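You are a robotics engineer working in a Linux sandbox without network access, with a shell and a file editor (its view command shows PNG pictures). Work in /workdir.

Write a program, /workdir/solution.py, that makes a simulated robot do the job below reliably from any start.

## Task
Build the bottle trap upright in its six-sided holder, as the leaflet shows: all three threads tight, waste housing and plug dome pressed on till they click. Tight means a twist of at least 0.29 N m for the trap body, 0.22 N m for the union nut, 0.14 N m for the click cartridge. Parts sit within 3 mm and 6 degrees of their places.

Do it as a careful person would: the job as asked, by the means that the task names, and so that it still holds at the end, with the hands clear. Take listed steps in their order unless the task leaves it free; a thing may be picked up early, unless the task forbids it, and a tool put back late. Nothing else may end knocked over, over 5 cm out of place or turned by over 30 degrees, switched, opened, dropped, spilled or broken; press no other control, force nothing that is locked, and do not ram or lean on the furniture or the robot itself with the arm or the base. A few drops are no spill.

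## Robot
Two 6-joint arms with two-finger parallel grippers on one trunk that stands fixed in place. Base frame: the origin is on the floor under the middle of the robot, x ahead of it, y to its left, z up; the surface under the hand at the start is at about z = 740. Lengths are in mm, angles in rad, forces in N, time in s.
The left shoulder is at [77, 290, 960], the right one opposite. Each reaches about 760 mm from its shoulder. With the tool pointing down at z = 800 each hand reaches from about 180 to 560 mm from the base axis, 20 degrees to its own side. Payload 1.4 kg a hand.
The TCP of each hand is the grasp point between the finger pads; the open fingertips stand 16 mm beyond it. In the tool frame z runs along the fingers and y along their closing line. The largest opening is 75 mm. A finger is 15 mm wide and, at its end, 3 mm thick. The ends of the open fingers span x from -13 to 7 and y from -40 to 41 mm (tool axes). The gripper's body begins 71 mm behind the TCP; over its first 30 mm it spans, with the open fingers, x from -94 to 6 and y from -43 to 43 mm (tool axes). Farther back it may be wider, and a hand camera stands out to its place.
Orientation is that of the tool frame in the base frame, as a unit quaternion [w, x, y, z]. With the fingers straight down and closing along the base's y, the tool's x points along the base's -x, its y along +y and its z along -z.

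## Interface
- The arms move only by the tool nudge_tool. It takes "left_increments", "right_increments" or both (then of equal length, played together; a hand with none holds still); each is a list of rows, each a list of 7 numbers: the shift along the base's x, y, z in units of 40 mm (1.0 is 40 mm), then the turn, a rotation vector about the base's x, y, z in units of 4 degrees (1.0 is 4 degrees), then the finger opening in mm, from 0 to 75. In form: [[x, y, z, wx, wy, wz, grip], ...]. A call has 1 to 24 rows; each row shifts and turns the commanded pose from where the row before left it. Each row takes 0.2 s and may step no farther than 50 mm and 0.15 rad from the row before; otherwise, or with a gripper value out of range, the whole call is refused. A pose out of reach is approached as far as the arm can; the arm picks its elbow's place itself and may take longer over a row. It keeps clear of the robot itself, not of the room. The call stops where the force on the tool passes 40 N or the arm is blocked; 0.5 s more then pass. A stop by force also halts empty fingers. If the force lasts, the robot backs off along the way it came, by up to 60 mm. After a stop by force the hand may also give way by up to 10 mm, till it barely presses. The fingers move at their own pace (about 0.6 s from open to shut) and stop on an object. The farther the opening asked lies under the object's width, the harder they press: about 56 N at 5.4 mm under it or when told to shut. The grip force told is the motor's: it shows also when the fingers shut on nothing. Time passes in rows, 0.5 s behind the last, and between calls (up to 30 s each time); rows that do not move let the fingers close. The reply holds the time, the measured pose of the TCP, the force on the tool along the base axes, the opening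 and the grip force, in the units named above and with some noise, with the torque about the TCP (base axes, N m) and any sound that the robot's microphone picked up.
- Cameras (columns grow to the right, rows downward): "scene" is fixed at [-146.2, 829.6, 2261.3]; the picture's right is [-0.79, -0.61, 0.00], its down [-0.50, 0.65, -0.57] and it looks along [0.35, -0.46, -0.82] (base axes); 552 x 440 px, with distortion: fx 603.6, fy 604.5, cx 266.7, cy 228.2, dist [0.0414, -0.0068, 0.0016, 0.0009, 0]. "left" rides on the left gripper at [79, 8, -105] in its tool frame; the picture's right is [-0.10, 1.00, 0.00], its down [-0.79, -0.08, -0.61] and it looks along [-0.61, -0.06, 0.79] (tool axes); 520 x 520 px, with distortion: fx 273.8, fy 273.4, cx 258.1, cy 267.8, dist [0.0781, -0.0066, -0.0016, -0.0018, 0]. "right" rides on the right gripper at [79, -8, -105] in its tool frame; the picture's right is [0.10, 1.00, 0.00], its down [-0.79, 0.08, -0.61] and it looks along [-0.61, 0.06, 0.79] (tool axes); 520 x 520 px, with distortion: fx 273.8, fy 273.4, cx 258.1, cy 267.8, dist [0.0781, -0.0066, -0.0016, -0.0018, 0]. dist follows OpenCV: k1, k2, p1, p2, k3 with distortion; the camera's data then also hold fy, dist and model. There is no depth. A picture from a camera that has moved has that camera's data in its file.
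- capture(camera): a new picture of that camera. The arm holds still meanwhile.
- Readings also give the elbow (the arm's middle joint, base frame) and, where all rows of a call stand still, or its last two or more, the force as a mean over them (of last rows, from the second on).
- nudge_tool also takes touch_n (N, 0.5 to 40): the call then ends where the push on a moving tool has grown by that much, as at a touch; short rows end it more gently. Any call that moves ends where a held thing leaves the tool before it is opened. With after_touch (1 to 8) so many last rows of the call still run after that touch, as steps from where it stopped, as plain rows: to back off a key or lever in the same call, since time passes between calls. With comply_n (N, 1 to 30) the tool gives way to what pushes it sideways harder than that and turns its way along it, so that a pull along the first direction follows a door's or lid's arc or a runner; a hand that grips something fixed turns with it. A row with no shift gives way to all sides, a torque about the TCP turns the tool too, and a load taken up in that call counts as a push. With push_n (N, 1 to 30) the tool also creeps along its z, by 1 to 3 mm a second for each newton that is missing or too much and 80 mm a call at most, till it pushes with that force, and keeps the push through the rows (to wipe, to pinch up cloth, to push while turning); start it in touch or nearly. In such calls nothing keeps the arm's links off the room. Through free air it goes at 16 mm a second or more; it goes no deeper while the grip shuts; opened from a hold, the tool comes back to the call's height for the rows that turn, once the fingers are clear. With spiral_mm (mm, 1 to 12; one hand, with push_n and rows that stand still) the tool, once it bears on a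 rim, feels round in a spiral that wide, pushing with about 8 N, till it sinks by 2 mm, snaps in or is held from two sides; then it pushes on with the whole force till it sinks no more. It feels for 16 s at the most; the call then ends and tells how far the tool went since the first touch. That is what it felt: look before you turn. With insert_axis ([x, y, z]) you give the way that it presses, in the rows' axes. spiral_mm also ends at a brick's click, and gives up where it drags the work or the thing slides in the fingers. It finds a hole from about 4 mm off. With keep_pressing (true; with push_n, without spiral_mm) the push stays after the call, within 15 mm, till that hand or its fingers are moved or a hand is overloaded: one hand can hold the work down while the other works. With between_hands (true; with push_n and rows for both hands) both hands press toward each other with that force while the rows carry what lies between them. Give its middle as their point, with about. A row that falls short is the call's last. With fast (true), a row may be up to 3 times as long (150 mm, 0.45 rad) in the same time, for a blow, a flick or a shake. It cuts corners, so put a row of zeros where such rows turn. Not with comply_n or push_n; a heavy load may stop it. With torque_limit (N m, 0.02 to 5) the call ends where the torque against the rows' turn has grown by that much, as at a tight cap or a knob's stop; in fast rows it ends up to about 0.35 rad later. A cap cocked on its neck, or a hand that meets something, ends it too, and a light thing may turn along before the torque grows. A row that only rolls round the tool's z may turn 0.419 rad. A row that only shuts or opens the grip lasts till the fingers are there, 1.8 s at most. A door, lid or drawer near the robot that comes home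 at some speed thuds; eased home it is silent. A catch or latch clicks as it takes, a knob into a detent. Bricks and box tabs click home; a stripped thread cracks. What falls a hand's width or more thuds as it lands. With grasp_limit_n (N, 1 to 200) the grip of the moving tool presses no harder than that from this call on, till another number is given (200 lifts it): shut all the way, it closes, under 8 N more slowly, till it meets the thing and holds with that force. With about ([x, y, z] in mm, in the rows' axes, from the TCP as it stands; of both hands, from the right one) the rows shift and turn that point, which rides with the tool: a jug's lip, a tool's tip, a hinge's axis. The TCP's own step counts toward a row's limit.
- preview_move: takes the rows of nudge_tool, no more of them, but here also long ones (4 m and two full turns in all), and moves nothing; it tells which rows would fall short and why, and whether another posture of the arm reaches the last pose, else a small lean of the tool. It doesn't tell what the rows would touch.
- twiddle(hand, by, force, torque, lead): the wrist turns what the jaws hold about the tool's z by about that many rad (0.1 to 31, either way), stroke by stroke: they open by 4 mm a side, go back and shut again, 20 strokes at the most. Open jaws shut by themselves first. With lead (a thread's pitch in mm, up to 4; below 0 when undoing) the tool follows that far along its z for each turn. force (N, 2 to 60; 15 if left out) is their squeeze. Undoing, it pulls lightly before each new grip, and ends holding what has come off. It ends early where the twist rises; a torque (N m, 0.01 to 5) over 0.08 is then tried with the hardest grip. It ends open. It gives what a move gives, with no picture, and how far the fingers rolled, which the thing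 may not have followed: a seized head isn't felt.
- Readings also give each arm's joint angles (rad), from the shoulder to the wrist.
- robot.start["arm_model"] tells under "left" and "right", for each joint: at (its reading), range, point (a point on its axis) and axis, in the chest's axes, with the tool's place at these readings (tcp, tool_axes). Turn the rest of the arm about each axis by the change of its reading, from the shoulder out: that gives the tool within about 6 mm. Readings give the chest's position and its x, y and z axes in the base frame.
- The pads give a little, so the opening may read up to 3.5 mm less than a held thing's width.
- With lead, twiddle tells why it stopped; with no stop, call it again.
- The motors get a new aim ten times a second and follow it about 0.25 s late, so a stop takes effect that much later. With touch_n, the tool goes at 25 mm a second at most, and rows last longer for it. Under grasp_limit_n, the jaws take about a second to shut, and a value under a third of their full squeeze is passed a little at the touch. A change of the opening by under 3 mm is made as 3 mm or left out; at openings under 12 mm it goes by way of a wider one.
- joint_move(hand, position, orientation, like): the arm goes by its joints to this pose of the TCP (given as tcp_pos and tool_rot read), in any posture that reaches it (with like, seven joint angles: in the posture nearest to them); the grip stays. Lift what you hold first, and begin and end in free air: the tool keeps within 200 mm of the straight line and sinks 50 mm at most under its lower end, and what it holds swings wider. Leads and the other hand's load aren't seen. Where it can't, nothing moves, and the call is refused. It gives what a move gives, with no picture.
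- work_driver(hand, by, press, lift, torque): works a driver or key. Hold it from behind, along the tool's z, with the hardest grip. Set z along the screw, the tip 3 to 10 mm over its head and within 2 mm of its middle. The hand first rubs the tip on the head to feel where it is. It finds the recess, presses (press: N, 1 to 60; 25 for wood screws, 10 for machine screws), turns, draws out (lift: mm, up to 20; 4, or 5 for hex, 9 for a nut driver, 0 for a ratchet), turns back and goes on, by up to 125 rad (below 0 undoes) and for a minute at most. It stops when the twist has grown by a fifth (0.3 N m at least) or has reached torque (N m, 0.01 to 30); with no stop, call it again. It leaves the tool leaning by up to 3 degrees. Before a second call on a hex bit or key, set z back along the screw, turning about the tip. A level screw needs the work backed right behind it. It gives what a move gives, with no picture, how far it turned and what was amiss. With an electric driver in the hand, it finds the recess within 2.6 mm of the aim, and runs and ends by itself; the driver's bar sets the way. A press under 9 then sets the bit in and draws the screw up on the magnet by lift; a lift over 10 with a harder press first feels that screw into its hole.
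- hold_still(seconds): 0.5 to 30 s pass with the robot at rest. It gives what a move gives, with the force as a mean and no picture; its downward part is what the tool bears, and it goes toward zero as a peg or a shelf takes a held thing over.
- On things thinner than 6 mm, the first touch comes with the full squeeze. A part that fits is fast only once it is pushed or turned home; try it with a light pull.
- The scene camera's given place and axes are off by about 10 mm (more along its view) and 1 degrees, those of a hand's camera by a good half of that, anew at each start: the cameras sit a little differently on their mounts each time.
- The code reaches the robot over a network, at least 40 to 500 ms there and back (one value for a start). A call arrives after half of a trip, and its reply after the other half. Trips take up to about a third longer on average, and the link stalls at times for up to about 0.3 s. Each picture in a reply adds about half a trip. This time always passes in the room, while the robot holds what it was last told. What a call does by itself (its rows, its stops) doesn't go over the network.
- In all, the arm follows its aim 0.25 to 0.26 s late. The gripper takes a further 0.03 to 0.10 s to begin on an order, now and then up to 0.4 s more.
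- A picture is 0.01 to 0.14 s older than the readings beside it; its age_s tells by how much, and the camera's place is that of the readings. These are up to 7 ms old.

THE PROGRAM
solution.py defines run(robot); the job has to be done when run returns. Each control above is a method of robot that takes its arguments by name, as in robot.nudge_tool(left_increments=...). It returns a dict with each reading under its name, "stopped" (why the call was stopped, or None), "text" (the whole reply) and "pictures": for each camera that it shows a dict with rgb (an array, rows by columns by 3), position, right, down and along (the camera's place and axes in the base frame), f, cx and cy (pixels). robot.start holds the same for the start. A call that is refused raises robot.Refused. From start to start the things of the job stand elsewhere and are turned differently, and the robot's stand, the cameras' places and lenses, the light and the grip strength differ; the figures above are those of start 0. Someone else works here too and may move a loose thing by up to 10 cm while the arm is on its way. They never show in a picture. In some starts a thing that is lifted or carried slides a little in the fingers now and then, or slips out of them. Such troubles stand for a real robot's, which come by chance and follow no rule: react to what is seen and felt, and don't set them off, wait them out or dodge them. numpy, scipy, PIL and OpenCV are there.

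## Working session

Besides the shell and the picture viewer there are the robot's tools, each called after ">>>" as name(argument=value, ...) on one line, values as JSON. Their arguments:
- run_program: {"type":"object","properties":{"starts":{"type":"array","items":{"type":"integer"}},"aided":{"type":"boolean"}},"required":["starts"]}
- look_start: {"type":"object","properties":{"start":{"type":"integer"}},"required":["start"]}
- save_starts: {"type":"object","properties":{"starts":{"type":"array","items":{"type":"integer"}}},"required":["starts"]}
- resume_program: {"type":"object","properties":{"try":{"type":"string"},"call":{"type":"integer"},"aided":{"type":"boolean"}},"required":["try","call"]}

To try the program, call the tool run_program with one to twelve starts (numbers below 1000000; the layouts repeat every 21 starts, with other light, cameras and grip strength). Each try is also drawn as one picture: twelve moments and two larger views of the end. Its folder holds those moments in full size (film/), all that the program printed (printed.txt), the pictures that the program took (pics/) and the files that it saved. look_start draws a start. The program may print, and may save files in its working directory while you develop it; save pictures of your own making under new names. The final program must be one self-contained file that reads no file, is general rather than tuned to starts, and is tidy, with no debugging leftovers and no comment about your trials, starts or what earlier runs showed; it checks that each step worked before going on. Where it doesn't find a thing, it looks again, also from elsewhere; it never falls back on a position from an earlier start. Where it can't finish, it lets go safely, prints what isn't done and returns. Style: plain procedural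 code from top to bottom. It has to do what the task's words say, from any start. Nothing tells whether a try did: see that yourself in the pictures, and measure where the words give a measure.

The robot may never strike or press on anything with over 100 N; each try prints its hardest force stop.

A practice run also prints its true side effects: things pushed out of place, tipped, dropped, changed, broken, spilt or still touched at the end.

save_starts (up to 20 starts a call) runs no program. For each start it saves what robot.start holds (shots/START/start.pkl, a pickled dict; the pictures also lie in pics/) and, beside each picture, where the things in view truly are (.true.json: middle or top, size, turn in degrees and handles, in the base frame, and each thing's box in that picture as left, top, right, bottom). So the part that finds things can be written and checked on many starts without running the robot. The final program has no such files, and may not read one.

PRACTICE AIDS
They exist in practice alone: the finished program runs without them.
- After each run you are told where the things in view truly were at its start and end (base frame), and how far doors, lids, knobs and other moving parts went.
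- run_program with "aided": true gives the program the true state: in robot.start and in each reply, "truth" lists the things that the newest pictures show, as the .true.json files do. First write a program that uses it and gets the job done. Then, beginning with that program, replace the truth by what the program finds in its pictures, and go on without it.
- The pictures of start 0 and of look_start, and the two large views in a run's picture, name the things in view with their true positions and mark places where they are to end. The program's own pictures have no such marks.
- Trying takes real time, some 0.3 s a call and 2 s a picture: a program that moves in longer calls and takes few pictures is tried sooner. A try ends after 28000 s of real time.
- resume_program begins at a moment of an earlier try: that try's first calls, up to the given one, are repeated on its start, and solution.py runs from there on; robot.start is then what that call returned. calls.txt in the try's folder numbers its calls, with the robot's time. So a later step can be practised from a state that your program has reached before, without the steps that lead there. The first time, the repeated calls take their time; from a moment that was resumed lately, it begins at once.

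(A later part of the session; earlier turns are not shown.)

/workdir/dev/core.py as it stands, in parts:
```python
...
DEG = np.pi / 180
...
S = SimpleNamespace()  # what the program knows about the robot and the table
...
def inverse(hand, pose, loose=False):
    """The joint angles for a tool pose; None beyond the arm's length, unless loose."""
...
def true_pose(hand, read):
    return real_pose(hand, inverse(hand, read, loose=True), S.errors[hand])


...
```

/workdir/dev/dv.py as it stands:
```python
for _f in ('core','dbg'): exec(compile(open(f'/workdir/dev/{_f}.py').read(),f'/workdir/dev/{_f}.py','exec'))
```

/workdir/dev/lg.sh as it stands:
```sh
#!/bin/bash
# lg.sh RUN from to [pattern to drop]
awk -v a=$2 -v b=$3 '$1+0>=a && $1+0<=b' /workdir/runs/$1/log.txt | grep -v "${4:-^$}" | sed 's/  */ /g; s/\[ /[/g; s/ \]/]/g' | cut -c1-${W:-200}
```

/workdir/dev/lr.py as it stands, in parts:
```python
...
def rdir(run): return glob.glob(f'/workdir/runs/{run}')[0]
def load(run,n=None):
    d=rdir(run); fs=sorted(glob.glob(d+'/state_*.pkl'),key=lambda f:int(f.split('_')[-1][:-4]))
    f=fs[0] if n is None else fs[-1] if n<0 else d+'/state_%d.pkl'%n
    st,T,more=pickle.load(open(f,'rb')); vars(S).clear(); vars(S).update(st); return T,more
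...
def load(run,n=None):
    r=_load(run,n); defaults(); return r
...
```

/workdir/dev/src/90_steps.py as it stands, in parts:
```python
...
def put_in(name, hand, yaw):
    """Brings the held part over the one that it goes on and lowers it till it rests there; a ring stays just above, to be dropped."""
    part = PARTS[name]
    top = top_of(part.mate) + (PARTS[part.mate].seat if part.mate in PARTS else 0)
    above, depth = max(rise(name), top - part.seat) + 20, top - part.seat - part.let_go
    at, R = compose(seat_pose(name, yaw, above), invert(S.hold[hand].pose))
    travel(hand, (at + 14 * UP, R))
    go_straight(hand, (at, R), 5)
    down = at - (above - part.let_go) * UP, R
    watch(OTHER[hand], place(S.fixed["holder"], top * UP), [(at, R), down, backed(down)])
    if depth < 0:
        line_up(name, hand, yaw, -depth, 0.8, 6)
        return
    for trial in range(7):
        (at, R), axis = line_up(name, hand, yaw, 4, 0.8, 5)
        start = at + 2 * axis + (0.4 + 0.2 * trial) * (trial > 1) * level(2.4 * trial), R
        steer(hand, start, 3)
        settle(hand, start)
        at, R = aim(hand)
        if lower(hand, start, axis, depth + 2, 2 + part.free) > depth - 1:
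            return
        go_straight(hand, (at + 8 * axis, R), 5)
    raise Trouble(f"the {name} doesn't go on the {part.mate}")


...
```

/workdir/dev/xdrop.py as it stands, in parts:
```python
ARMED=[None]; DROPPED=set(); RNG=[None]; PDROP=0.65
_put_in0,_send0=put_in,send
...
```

```bash
cd /workdir/dev; cat > t58.py <<'EOF'
exec(open('lr.py').read())
import sys
run,st,hand,a,b=sys.argv[1],int(sys.argv[2]),sys.argv[3],int(sys.argv[4]),int(sys.argv[5]); load(run,st)
np.set_printoptions(precision=2,suppress=True)
for r in pickle.load(open(rdir(run)+'/rec.pkl','rb')):
    if r[0]=='n' and a<=r[1]<=b:
        p,c=true_pose(hand,r[2][hand]),true_pose(hand,r[3][hand]); q,qc=inverse(hand,r[2][hand],True),inverse(hand,r[3][hand],True)
        if r[1]==a: q0=q
        print(r[1],(p[0]-S.fixed['holder'][0]).round(1),'lag',(c[0]-p[0]).round(1),'q',((q-q0)/DEG).round(2),'qlag',((qc-q)/DEG).round(2))
EOF
python3 t58.py 076_start125 227 right 235 268
```

```text
235 [-5.6 25.5 90.9] lag [-0.7  0.5 -1.2] q [0. 0. 0. 0. 0. 0.] qlag [ 0.16 -0.23  0.69 -0.65  0.23  0.14]
236 [-6.8 25.1 89.2] lag [-0.3  1.2  0.3] q [-0.   -0.31  0.95 -0.76  0.03  0.02] qlag [ 0.25 -0.12  0.13 -0.1   0.29  0.16]
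237 [-6.1 25.5 90. ] lag [-1.2  1.4  0.4] q [-0.   -0.41  0.95 -0.9  -0.06 -0.  ] qlag [ 0.35 -0.05 -0.01  0.24  0.45  0.21]
238 [-6.3 25.5 90.2] lag [-1.6  1.8  0.5] q [ 0.   -0.48  1.02 -0.9  -0.06 -0.06] qlag [ 0.44 -0.01 -0.12  0.45  0.56  0.31]
239 [-7.8 25.8 90. ] lag [-0.6  1.8  1. ] q [ 0.24 -0.5   1.1  -0.67  0.4   0.02] qlag [ 0.29  0.04 -0.3   0.42  0.21  0.29]
240 [-7.9 26.  90.8] lag [-0.1  1.8  0.5] q [ 0.28 -0.68  1.23 -0.74  0.42  0.05] qlag [ 0.24  0.3  -0.68  0.65  0.11  0.27]
241 [-8.  26.  90.2] lag [0.5 1.8 1. ] q [ 0.28 -0.56  1.16 -0.67  0.39 -0.03] qlag [ 0.2   0.36 -0.88  0.75  0.06  0.34]
244 [-6.3 26.3 87.2] lag [-0.5  1.8 -1.2] q [ 0.28 -0.04  0.96 -1.1   0.4  -0.06] qlag [ 0.31  0.44 -0.5   0.43  0.34  0.44]
245 [-6.7 26.2 85.9] lag [-0.7  1.8 -1.3] q [ 0.28 -0.04  1.27 -1.41  0.41 -0.01] qlag [ 0.37  0.47 -0.53  0.5   0.44  0.43]
248 [-6.7 26.  83.6] lag [-1.8  2.1 -0.4] q [ 0.35  0.72  0.43 -0.72  0.69 -0.02] qlag [ 0.46 -0.31  0.64 -0.37  0.56  0.53]
249 [-6.6 26.2 83.9] lag [-2.5  2.  -0.1] q [ 0.37  0.73  0.34 -0.64  0.69  0.  ] qlag [ 0.49 -0.69  1.26 -0.8   0.6   0.56]
250 [-8.5 26.2 82.6] lag [-1.3  2.   1.6] q [ 0.58  0.25  1.51 -1.48  1.25  0.51] qlag [ 0.32 -0.58  0.67 -0.36  0.1   0.09]
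251 [-8.6 26.4 84.1] lag [-0.9  1.9  1.3] q [ 0.58 -0.11  1.82 -1.69  1.14  0.36] qlag [ 0.26 -0.35  0.3  -0.11  0.03  0.05]
252 [-7.8 26.9 84.8] lag [-1.2  1.3  1. ] q [ 0.47 -0.03  1.51 -1.52  0.63 -0.06] qlag [ 0.31 -0.38  0.46 -0.19  0.41  0.36]
255 [-6.4 26.9 86.4] lag [-2.4  0.2 -0.3] q [ 0.44  0.06  0.98 -1.19  0.64 -0.1 ] qlag [ 0.21 -0.55  1.05 -0.53  0.39  0.26]
256 [-8.6 26.1 84.5] lag [-1.   0.3  0.8] q [ 0.39 -0.12  1.74 -1.55  0.6  -0.14] qlag [ 0.2  -0.48  0.67 -0.41  0.42  0.24]
257 [-8.3 25.8 84.9] lag [-0.7  0.4  0.8] q [ 0.36 -0.32  2.01 -1.84  0.62 -0.18] qlag [ 0.2  -0.25  0.25 -0.05  0.41  0.25]
260 [-6.5 24.4 85.7] lag [-1.4  1.4  0.7] q [ 0.15 -0.27  1.73 -1.85  0.61 -0.39] qlag [ 0.29 -0.03 -0.11  0.41  0.3   0.36]
261 [-6.4 24.6 86.5] lag [-2.   1.8 -0.2] q [ 0.15  0.04  0.98 -1.07  0.58 -0.25] qlag [ 0.35 -0.28  0.55 -0.21  0.29  0.3 ]
262 [-6.6 24.6 86.2] lag [-2.4  2.2 -0.5] q [ 0.15  0.14  0.87 -0.94  0.58 -0.23] qlag [ 0.41 -0.43  0.89 -0.51  0.26  0.3 ]
263 [-8.1 25.  85. ] lag [-1.2  2.3  0.3] q [ 0.25 -0.1   1.59 -1.42  0.58 -0.33] qlag [ 0.37 -0.27  0.43 -0.26  0.23  0.4 ]
264 [-8.  25.1 84.8] lag [-0.8  2.5  0.8] q [ 0.25 -0.06  1.57 -1.43  0.58 -0.28] qlag [ 0.37 -0.26  0.28 -0.17  0.2   0.38]
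265 [-6.4 25.5 86.3] lag [-1.9  2.2 -0.3] q [ 0.27 -0.01  1.12 -1.26  0.63 -0.21] qlag [ 0.35 -0.28  0.57 -0.27  0.12  0.32]
266 [-6.5 25.5 86.1] lag [-2.3  2.2 -0.5] q [ 0.28 -0.02  1.18 -1.32  0.62 -0.31] qlag [ 0.33 -0.32  0.7  -0.32  0.08  0.4 ]
```

```bash
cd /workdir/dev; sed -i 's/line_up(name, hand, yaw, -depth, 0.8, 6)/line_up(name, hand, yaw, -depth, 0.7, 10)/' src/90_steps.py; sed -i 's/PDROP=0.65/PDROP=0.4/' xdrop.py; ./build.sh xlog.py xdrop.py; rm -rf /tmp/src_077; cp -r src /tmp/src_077
```

```text
(no output)
```

>>> run_program(starts=[131,132,133,134,135,136,137,138,139,140,141,142], aided=true)

```text
start 131: the program ran to its end; ended at 2188 s after 1348 calls; force stops 0; side effects: none; picture: runs/077_start131/film.png
truly, at the start (base frame, mm): trap cup middle [475.0, -46.0, 769.0], turned -173.0 degrees; cup seal middle [465.0, -467.0, 756.0], turned -90.0 degrees; dip tube middle [613.0, 56.0, 790.0], turned 111.0 degrees; cone washer middle [461.0, -548.0, 758.0], turned -91.0 degrees; basin gasket middle [496.0, -399.0, 744.0], turned -138.0 degrees; waste strainer middle [606.0, -340.0, 751.0], turned -37.0 degrees; trap body middle [349.0, -246.0, 766.0], turned -126.0 degrees; union nut middle [368.0, -114.0, 752.0], turned -121.0 degrees; waste housing middle [614.0, -137.0, 764.0], turned -87.0 degrees; click cartridge middle [352.0, -328.0, 751.0], turned 168.0 degrees; plug dome middle [600.0, -479.0, 751.0], turned 100.0 degrees
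truly, at the end (base frame, mm): trap cup middle [520.0, -301.0, 777.0], turned 150.0 degrees; cup seal middle [520.0, -301.0, 794.0], turned -5.0 degrees; dip tube middle [521.0, -301.0, 874.0], turned -162.0 degrees; basin gasket middle [521.0, -300.0, 956.0], turned -174.0 degrees; waste strainer middle [520.0, -301.0, 952.0], turned -142.0 degrees; trap body middle [520.0, -309.0, 832.0], turned -92.0 degrees; union nut middle [520.0, -301.0, 868.0], turned 109.0 degrees; waste housing middle [521.0, -301.0, 932.0], turned -107.0 degrees; click cartridge middle [521.0, -301.0, 955.0], turned 135.0 degrees; plug dome middle [521.0, -301.0, 987.0], turned 165.0 degrees
the cup was dropped: trying again
the tube was dropped: trying again
the nut was dropped: trying again
the strainer was dropped: trying again
the dome was dropped: trying again
The trap is built.

start 132: the program ran to its end; ended at 2453 s after 1256 calls; force stops 0; side effects: none; picture: runs/077_start132/film.png
truly, at the start (base frame, mm): trap cup middle [423.0, 323.0, 769.0], turned 143.0 degrees; cup seal middle [465.0, -217.0, 756.0], turned -90.0 degrees; dip tube middle [541.0, 202.0, 790.0], turned -17.0 degrees; cone washer middle [465.0, -285.0, 758.0], turned -90.0 degrees; basin gasket middle [306.0, -375.0, 744.0], turned -24.0 degrees; waste strainer middle [486.0, -496.0, 751.0], turned 85.0 degrees; trap body middle [622.0, 280.0, 766.0], turned -111.0 degrees; union nut middle [398.0, -103.0, 752.0], turned -11.0 degrees; waste housing middle [501.0, 125.0, 764.0], turned 10.0 degrees; click cartridge middle [552.0, -179.0, 751.0], turned 142.0 degrees; plug dome middle [656.0, -409.0, 751.0], turned 177.0 degrees
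truly, at the end (base frame, mm): trap cup middle [520.0, -50.0, 777.0], turned -93.0 degrees; dip tube middle [520.0, -50.0, 874.0], turned -124.0 degrees; basin gasket middle [345.0, 236.0, 769.0], turned -83.0 degrees; waste strainer middle [486.0, -496.0, 751.0], turned 85.0 degrees; trap body middle [520.0, -59.0, 832.0], turned -92.0 degrees; union nut middle [520.0, -50.0, 868.0], turned 118.0 degrees; waste housing middle [520.0, -50.0, 933.0], turned -8.0 degrees; click cartridge middle [541.0, -194.0, 751.0], turned -128.0 degrees; plug dome middle [656.0, -409.0, 751.0], turned 177.0 degrees
the cup was dropped: trying again
the seal was dropped: trying again
the tube was dropped: trying again
the nut was dropped: trying again
the gasket was dropped: trying again
the gasket isn't to be found: trying again
the gasket isn't to be found: trying again
the gasket isn't to be found: trying again
the gasket isn't to be found: trying again
Stopped, as the gasket isn't to be found. Not done: gasket, strainer, cartridge, dome

start 133: the program ran to its end; ended at 2977 s after 1495 calls; force stops 0; side effects: none; picture: runs/077_start133/film.png
truly, at the start (base frame, mm): trap cup middle [608.0, 56.0, 769.0], turned -25.0 degrees; cup seal middle [465.0, -117.0, 756.0], turned -90.0 degrees; dip tube middle [674.0, 326.0, 790.0], turned -163.0 degrees; cone washer middle [465.0, -185.0, 758.0], turned -90.0 degrees; basin gasket middle [301.0, -336.0, 744.0], turned 102.0 degrees; waste strainer middle [310.0, -229.0, 751.0], turned 171.0 degrees; trap body middle [458.0, 218.0, 766.0], turned 78.0 degrees; union nut middle [655.0, 511.0, 752.0], turned -8.0 degrees; waste housing middle [401.0, 313.0, 764.0], turned -43.0 degrees; click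 cartridge middle [517.0, -237.0, 753.0], turned 35.0 degrees; plug dome middle [599.0, -217.0, 751.0], turned -65.0 degrees
truly, at the end (base frame, mm): trap cup middle [521.0, 50.0, 777.0], turned -30.0 degrees; dip tube middle [521.0, 50.0, 874.0], turned 165.0 degrees; basin gasket middle [521.0, 50.0, 956.0], turned -38.0 degrees; waste strainer middle [520.0, 49.0, 952.0], turned -159.0 degrees; trap body middle [520.0, 42.0, 832.0], turned -93.0 degrees; union nut middle [521.0, 50.0, 868.0], turned -74.0 degrees; waste housing middle [521.0, 50.0, 932.0], turned 116.0 degrees; click cartridge middle [521.0, 50.0, 955.0], turned -119.0 degrees; plug dome middle [521.0, 50.0, 987.0], turned -105.0 degrees
the seal was dropped: trying again
the body was dropped: trying again
the body slipped out of the fingers: trying again
the body slipped out of the fingers: trying again
the washer was dropped: trying again
the nut was dropped: trying again
the housing was dropped: trying again
the gasket was dropped: trying again
The trap is built.

start 134: the program ran to its end; ended at 678 s after 376 calls; force stops 0; side effects: none; picture: runs/077_start134/film.png
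truly, at the start (base frame, mm): trap cup middle [455.0, 152.0, 769.0], turned 176.0 degrees; cup seal middle [465.0, -267.0, 756.0], turned -90.0 degrees; dip tube middle [610.0, 33.0, 790.0], turned 149.0 degrees; cone washer middle [465.0, -335.0, 758.0], turned -90.0 degrees; basin gasket middle [626.0, -143.0, 744.0], turned 111.0 degrees; waste strainer middle [579.0, -257.0, 751.0], turned 128.0 degrees; trap body middle [329.0, 227.0, 766.0], turned -176.0 degrees; union nut middle [332.0, -91.0, 752.0], turned 150.0 degrees; waste housing middle [646.0, 179.0, 764.0], turned 34.0 degrees; click cartridge middle [341.0, -212.0, 751.0], turned 105.0 degrees; plug dome middle [376.0, -508.0, 751.0], turned 77.0 degrees
truly, at the end (base frame, mm): trap cup middle [520.0, -100.0, 777.0], turned 151.0 degrees; cup seal middle [521.0, -100.0, 794.0], turned -142.0 degrees; dip tube middle [610.0, 33.0, 790.0], turned 150.0 degrees; cone washer middle [465.0, -335.0, 758.0], turned -90.0 degrees; basin gasket middle [626.0, -143.0, 744.0], turned 111.0 degrees; waste strainer middle [579.0, -257.0, 751.0], turned 128.0 degrees; trap body middle [875.0, 311.0, 766.0], turned 74.0 degrees; union nut middle [332.0, -91.0, 752.0], turned 150.0 degrees; waste housing middle [646.0, 179.0, 764.0], turned 34.0 degrees; click cartridge middle [341.0, -212.0, 751.0], turned 105.0 degrees; plug dome middle [376.0, -508.0, 751.0], turned 77.0 degrees
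the cup was dropped: trying again
the seal was dropped: trying again
the body was dropped: trying again
the body is out of reach: trying again
the body is out of reach: trying again
the body is out of reach: trying again
the body is out of reach: trying again
Stopped, as the body is out of reach. Not done: body, tube, washer, nut, housing, gasket, strainer, cartridge, dome

start 135: the program ran to its end; ended at 2114 s after 1300 calls; force stops 0; side effects: none; picture: runs/077_start135/film.png
truly, at the start (base frame, mm): trap cup middle [362.0, 163.0, 769.0], turned -175.0 degrees; cup seal middle [470.0, -62.0, 756.0], turned -95.0 degrees; dip tube middle [588.0, 248.0, 790.0], turned -116.0 degrees; cone washer middle [464.0, -142.0, 758.0], turned -94.0 degrees; basin gasket middle [703.0, -251.0, 744.0], turned -15.0 degrees; waste strainer middle [615.0, 162.0, 751.0], turned 172.0 degrees; trap body middle [498.0, 329.0, 766.0], turned 106.0 degrees; union nut middle [389.0, 471.0, 752.0], turned -122.0 degrees; waste housing middle [520.0, 455.0, 764.0], turned 14.0 degrees; click cartridge middle [509.0, 31.0, 759.0], turned 168.0 degrees; plug dome middle [619.0, -26.0, 751.0], turned -5.0 degrees; leaflet middle [793.0, 199.0, 873.0], turned -82.0 degrees
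truly, at the end (base frame, mm): trap cup middle [521.0, 100.0, 777.0], turned -150.0 degrees; dip tube middle [521.0, 100.0, 874.0], turned -147.0 degrees; basin gasket middle [521.0, 101.0, 956.0], turned 32.0 degrees; waste strainer middle [522.0, 101.0, 952.0], turned -83.0 degrees; trap body middle [520.0, 91.0, 832.0], turned -94.0 degrees; union nut middle [521.0, 100.0, 868.0], turned -176.0 degrees; waste housing middle [521.0, 100.0, 933.0], turned -24.0 degrees; click cartridge middle [521.0, 100.0, 955.0], turned -3.0 degrees; plug dome middle [521.0, 100.0, 987.0], turned -11.0 degrees
the cup was dropped: trying again
the strainer was dropped: trying again
the cartridge was dropped: trying again
The trap is built.

start 136: the program ran to its end; ended at 1946 s after 1332 calls; force stops 0; side effects: none; picture: runs/077_start136/film.png
truly, at the start (base frame, mm): trap cup middle [409.0, 144.0, 769.0], turned 0.0 degrees; cup seal middle [465.0, -67.0, 756.0], turned -90.0 degrees; dip tube middle [450.0, 490.0, 790.0], turned 126.0 degrees; cone washer middle [464.0, -146.0, 758.0], turned -94.0 degrees; basin gasket middle [580.0, 222.0, 744.0], turned -67.0 degrees; waste strainer middle [304.0, -155.0, 751.0], turned -145.0 degrees; trap body middle [399.0, 356.0, 766.0], turned -52.0 degrees; union nut middle [480.0, 259.0, 752.0], turned -167.0 degrees; waste housing middle [516.0, 377.0, 764.0], turned 66.0 degrees; click cartridge middle [674.0, -302.0, 751.0], turned 10.0 degrees; plug dome middle [587.0, -36.0, 751.0], turned 156.0 degrees
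truly, at the end (base frame, mm): trap cup middle [520.0, 100.0, 777.0], turned 30.0 degrees; dip tube middle [520.0, 101.0, 874.0], turned 74.0 degrees; basin gasket middle [520.0, 101.0, 956.0], turned -21.0 degrees; waste strainer middle [520.0, 101.0, 952.0], turned -113.0 degrees; trap body middle [521.0, 92.0, 832.0], turned -89.0 degrees; union nut middle [520.0, 100.0, 868.0], turned 163.0 degrees; waste housing middle [520.0, 101.0, 933.0], turned 76.0 degrees; click cartridge middle [520.0, 101.0, 955.0], turned -145.0 degrees; plug dome middle [520.0, 101.0, 987.0], turned 143.0 degrees
the tube was dropped: trying again
the washer was dropped: trying again
the housing was dropped: trying again
the housing is out of reach: trying again
the gasket was dropped: trying again
the gasket doesn't show over the housing: trying again
The trap is built.

start 137: the program ran to its end; ended at 1989 s after 1278 calls; force stops 0; side effects: none; picture: runs/077_start137/film.png
truly, at the start (base frame, mm): trap cup middle [369.0, 216.0, 769.0], turned 171.0 degrees; cup seal middle [462.0, -67.0, 756.0], turned -90.0 degrees; dip tube middle [387.0, 143.0, 790.0], turned 171.0 degrees; cone washer middle [468.0, -145.0, 758.0], turned -87.0 degrees; basin gasket middle [622.0, 115.0, 744.0], turned -2.0 degrees; waste strainer middle [614.0, -210.0, 751.0], turned 157.0 degrees; trap body middle [478.0, 366.0, 766.0], turned -168.0 degrees; union nut middle [613.0, 220.0, 752.0], turned 40.0 degrees; click cartridge middle [342.0, -73.0, 751.0], turned 173.0 degrees; plug dome middle [478.0, -349.0, 751.0], turned -82.0 degrees
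truly, at the end (base frame, mm): trap cup middle [520.0, 100.0, 777.0], turned 150.0 degrees; dip tube middle [521.0, 100.0, 874.0], turned 176.0 degrees; basin gasket middle [521.0, 100.0, 956.0], turned 141.0 degrees; waste strainer middle [521.0, 100.0, 952.0], turned -157.0 degrees; trap body middle [521.0, 92.0, 832.0], turned -89.0 degrees; union nut middle [520.0, 100.0, 868.0], turned 25.0 degrees; waste housing middle [521.0, 100.0, 933.0], turned 102.0 degrees; click cartridge middle [521.0, 100.0, 955.0], turned 20.0 degrees; plug dome middle [521.0, 100.0, 987.0], turned 34.0 degrees
the body slipped out of the fingers: trying again
the gasket was dropped: trying again
the strainer was dropped: trying again
the cartridge was dropped: trying again
the dome was dropped: trying again
The trap is built.

start 138: the program ran to its end; ended at 2215 s after 1421 calls; force stops 0; side effects: none; picture: runs/077_start138/film.png
truly, at the start (base frame, mm): trap cup middle [748.0, 271.0, 769.0], turned 23.0 degrees; cup seal middle [466.0, -161.0, 756.0], turned -91.0 degrees; dip tube middle [535.0, 270.0, 790.0], turned 67.0 degrees; cone washer middle [462.0, -244.0, 758.0], turned -90.0 degrees; basin gasket middle [364.0, -317.0, 744.0], turned -48.0 degrees; waste strainer middle [386.0, 41.0, 751.0], turned -151.0 degrees; trap body middle [340.0, 181.0, 766.0], turned -10.0 degrees; union nut middle [637.0, 61.0, 752.0], turned 164.0 degrees; waste housing middle [409.0, 378.0, 764.0], turned 4.0 degrees; click cartridge middle [389.0, -304.0, 759.0], turned -93.0 degrees; plug dome middle [576.0, -172.0, 751.0], turned -43.0 degrees
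truly, at the end (base frame, mm): trap cup middle [519.0, 0.0, 777.0], turned -90.0 degrees; dip tube middle [518.0, -1.0, 874.0], turned 29.0 degrees; basin gasket middle [518.0, -1.0, 956.0], turned -58.0 degrees; waste strainer middle [518.0, 0.0, 952.0], turned -170.0 degrees; trap body middle [519.0, -9.0, 832.0], turned -90.0 degrees; union nut middle [519.0, 0.0, 868.0], turned 117.0 degrees; waste housing middle [518.0, -1.0, 933.0], turned -78.0 degrees; click cartridge middle [518.0, -1.0, 955.0], turned -167.0 degrees; plug dome middle [518.0, -1.0, 987.0], turned -24.0 degrees
the cup was dropped: trying again
the cup is out of reach: trying again
the seal was dropped: trying again
the nut was dropped: trying again
the housing was dropped: trying again
the strainer was dropped: trying again
The trap is built.

start 139: the program ran to its end; ended at 1785 s after 859 calls; force stops 0; side effects: none; picture: runs/077_start139/film.png
truly, at the start (base frame, mm): trap cup middle [456.0, -204.0, 769.0], turned -33.0 degrees; cup seal middle [515.0, -317.0, 756.0], turned -90.0 degrees; dip tube middle [527.0, 190.0, 790.0], turned -65.0 degrees; cone washer middle [515.0, -385.0, 758.0], turned -90.0 degrees; basin gasket middle [468.0, -11.0, 744.0], turned 20.0 degrees; waste strainer middle [399.0, -449.0, 751.0], turned 21.0 degrees; trap body middle [615.0, -6.0, 766.0], turned -22.0 degrees; union nut middle [430.0, 257.0, 752.0], turned -60.0 degrees; waste housing middle [435.0, 155.0, 764.0], turned 42.0 degrees; click cartridge middle [314.0, -336.0, 751.0], turned 84.0 degrees; plug dome middle [672.0, -327.0, 751.0], turned 174.0 degrees
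truly, at the end (base frame, mm): trap cup middle [570.0, -150.0, 777.0], turned -32.0 degrees; cup seal middle [570.0, -151.0, 794.0], turned -22.0 degrees; dip tube middle [571.0, -150.0, 874.0], turned -93.0 degrees; cone washer middle [364.0, -198.0, 761.0], turned -154.0 degrees; basin gasket middle [468.0, -11.0, 744.0], turned 20.0 degrees; waste strainer middle [399.0, -449.0, 751.0], turned 21.0 degrees; trap body middle [570.0, -159.0, 832.0], turned -91.0 degrees; union nut middle [430.0, 257.0, 752.0], turned -60.0 degrees; waste housing middle [435.0, 155.0, 764.0], turned 42.0 degrees; click cartridge middle [314.0, -336.0, 751.0], turned 84.0 degrees; plug dome middle [672.0, -327.0, 751.0], turned 174.0 degrees
the body slipped out of the fingers: trying again
the cup was dropped: trying again
the washer was dropped: trying again
the washer isn't to be found: trying again
the washer isn't to be found: trying again
the washer isn't to be found: trying again
the washer isn't to be found: trying again
Stopped, as the washer isn't to be found. Not done: washer, nut, housing, gasket, strainer, cartridge, dome

start 140: the program ran to its end; ended at 1778 s after 1331 calls; force stops 0; side effects: none; picture: runs/077_start140/film.png
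truly, at the start (base frame, mm): trap cup middle [359.0, 132.0, 769.0], turned -26.0 degrees; cup seal middle [462.0, -61.0, 756.0], turned -93.0 degrees; dip tube middle [460.0, 485.0, 790.0], turned -129.0 degrees; cone washer middle [465.0, -135.0, 758.0], turned -90.0 degrees; basin gasket middle [669.0, -235.0, 744.0], turned 137.0 degrees; waste strainer middle [583.0, -171.0, 751.0], turned 90.0 degrees; trap body middle [521.0, 276.0, 766.0], turned 152.0 degrees; union nut middle [654.0, 381.0, 752.0], turned -98.0 degrees; waste housing middle [544.0, 430.0, 764.0], turned 10.0 degrees; click cartridge middle [435.0, -354.0, 751.0], turned -174.0 degrees; plug dome middle [326.0, -179.0, 751.0], turned 114.0 degrees
truly, at the end (base frame, mm): trap cup middle [521.0, 100.0, 777.0], turned -30.0 degrees; dip tube middle [521.0, 100.0, 874.0], turned -72.0 degrees; basin gasket middle [522.0, 100.0, 956.0], turned 175.0 degrees; waste strainer middle [521.0, 100.0, 952.0], turned 59.0 degrees; trap body middle [521.0, 91.0, 832.0], turned -89.0 degrees; union nut middle [521.0, 100.0, 868.0], turned -133.0 degrees; waste housing middle [521.0, 100.0, 933.0], turned -30.0 degrees; click cartridge middle [521.0, 100.0, 955.0], turned 64.0 degrees; plug dome middle [521.0, 100.0, 987.0], turned 151.0 degrees
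the seal was dropped: trying again
the tube was dropped: trying again
the washer was dropped: trying again
the nut was dropped: trying again
the cartridge was dropped: trying again
The trap is built.

start 141: the program ran to its end; ended at 1574 s after 1027 calls; force stops 0; side effects: none; picture: runs/077_start141/film.png
truly, at the start (base frame, mm): trap cup middle [501.0, 322.0, 769.0], turned 36.0 degrees; cup seal middle [467.0, -69.0, 756.0], turned -91.0 degrees; dip tube middle [410.0, 530.0, 790.0], turned -35.0 degrees; cone washer middle [461.0, -156.0, 758.0], turned -91.0 degrees; basin gasket middle [605.0, -370.0, 744.0], turned 109.0 degrees; waste strainer middle [661.0, -137.0, 751.0], turned -71.0 degrees; trap body middle [301.0, 142.0, 766.0], turned 86.0 degrees; union nut middle [401.0, 58.0, 752.0], turned -139.0 degrees; waste housing middle [586.0, 233.0, 764.0], turned -177.0 degrees; click cartridge middle [584.0, 21.0, 751.0], turned -152.0 degrees; plug dome middle [373.0, -339.0, 751.0], turned 124.0 degrees; leaflet middle [787.0, 206.0, 873.0], turned -99.0 degrees
truly, at the end (base frame, mm): trap cup middle [521.0, 100.0, 777.0], turned 30.0 degrees; cup seal middle [519.0, 100.0, 794.0], turned -30.0 degrees; dip tube middle [521.0, 100.0, 874.0], turned -96.0 degrees; basin gasket middle [521.0, 100.0, 956.0], turned 163.0 degrees; waste strainer middle [522.0, 101.0, 952.0], turned -54.0 degrees; trap body middle [521.0, 91.0, 832.0], turned -90.0 degrees; union nut middle [521.0, 100.0, 868.0], turned -132.0 degrees; waste housing middle [521.0, 100.0, 933.0], turned 171.0 degrees; click cartridge middle [521.0, 100.0, 955.0], turned 160.0 degrees; plug dome middle [521.0, 100.0, 987.0], turned 145.0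 degrees
the seal was dropped: trying again
The trap is built.

start 142: the program ran to its end; ended at 1792 s after 879 calls; force stops 0; side effects: none; picture: runs/077_start142/film.png
truly, at the start (base frame, mm): trap cup middle [665.0, 25.0, 769.0], turned -127.0 degrees; cup seal middle [352.0, -305.0, 756.0], turned -135.0 degrees; dip tube middle [467.0, -5.0, 790.0], turned 70.0 degrees; cone washer middle [305.0, -353.0, 758.0], turned -134.0 degrees; basin gasket middle [531.0, -613.0, 744.0], turned -116.0 degrees; trap body middle [475.0, -131.0, 766.0], turned 95.0 degrees; union nut middle [650.0, -86.0, 752.0], turned 148.0 degrees; waste housing middle [659.0, -201.0, 764.0], turned -102.0 degrees; click cartridge middle [434.0, -478.0, 751.0], turned 21.0 degrees; plug dome middle [448.0, -371.0, 751.0], turned 103.0 degrees
truly, at the end (base frame, mm): trap cup middle [509.0, -226.0, 777.0], turned 43.0 degrees; cup seal middle [508.0, -227.0, 794.0], turned -162.0 degrees; dip tube middle [509.0, -226.0, 874.0], turned 45.0 degrees; basin gasket middle [531.0, -613.0, 744.0], turned -116.0 degrees; trap body middle [503.0, -232.0, 832.0], turned -138.0 degrees; union nut middle [509.0, -226.0, 868.0], turned 124.0 degrees; waste housing middle [854.0, -76.0, 765.0], turned 91.0 degrees; click cartridge middle [434.0, -478.0, 751.0], turned 21.0 degrees; plug dome middle [448.0, -371.0, 751.0], turned 103.0 degrees
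the cup was dropped: trying again
the seal was dropped: trying again
the body was dropped: trying again
the nut was dropped: trying again
the housing was dropped: trying again
the housing is out of reach: trying again
the housing is out of reach: trying again
the housing is out of reach: trying again
the housing is out of reach: trying again
Stopped, as the housing is out of reach. Not done: housing, gasket, strainer, cartridge, dome
```

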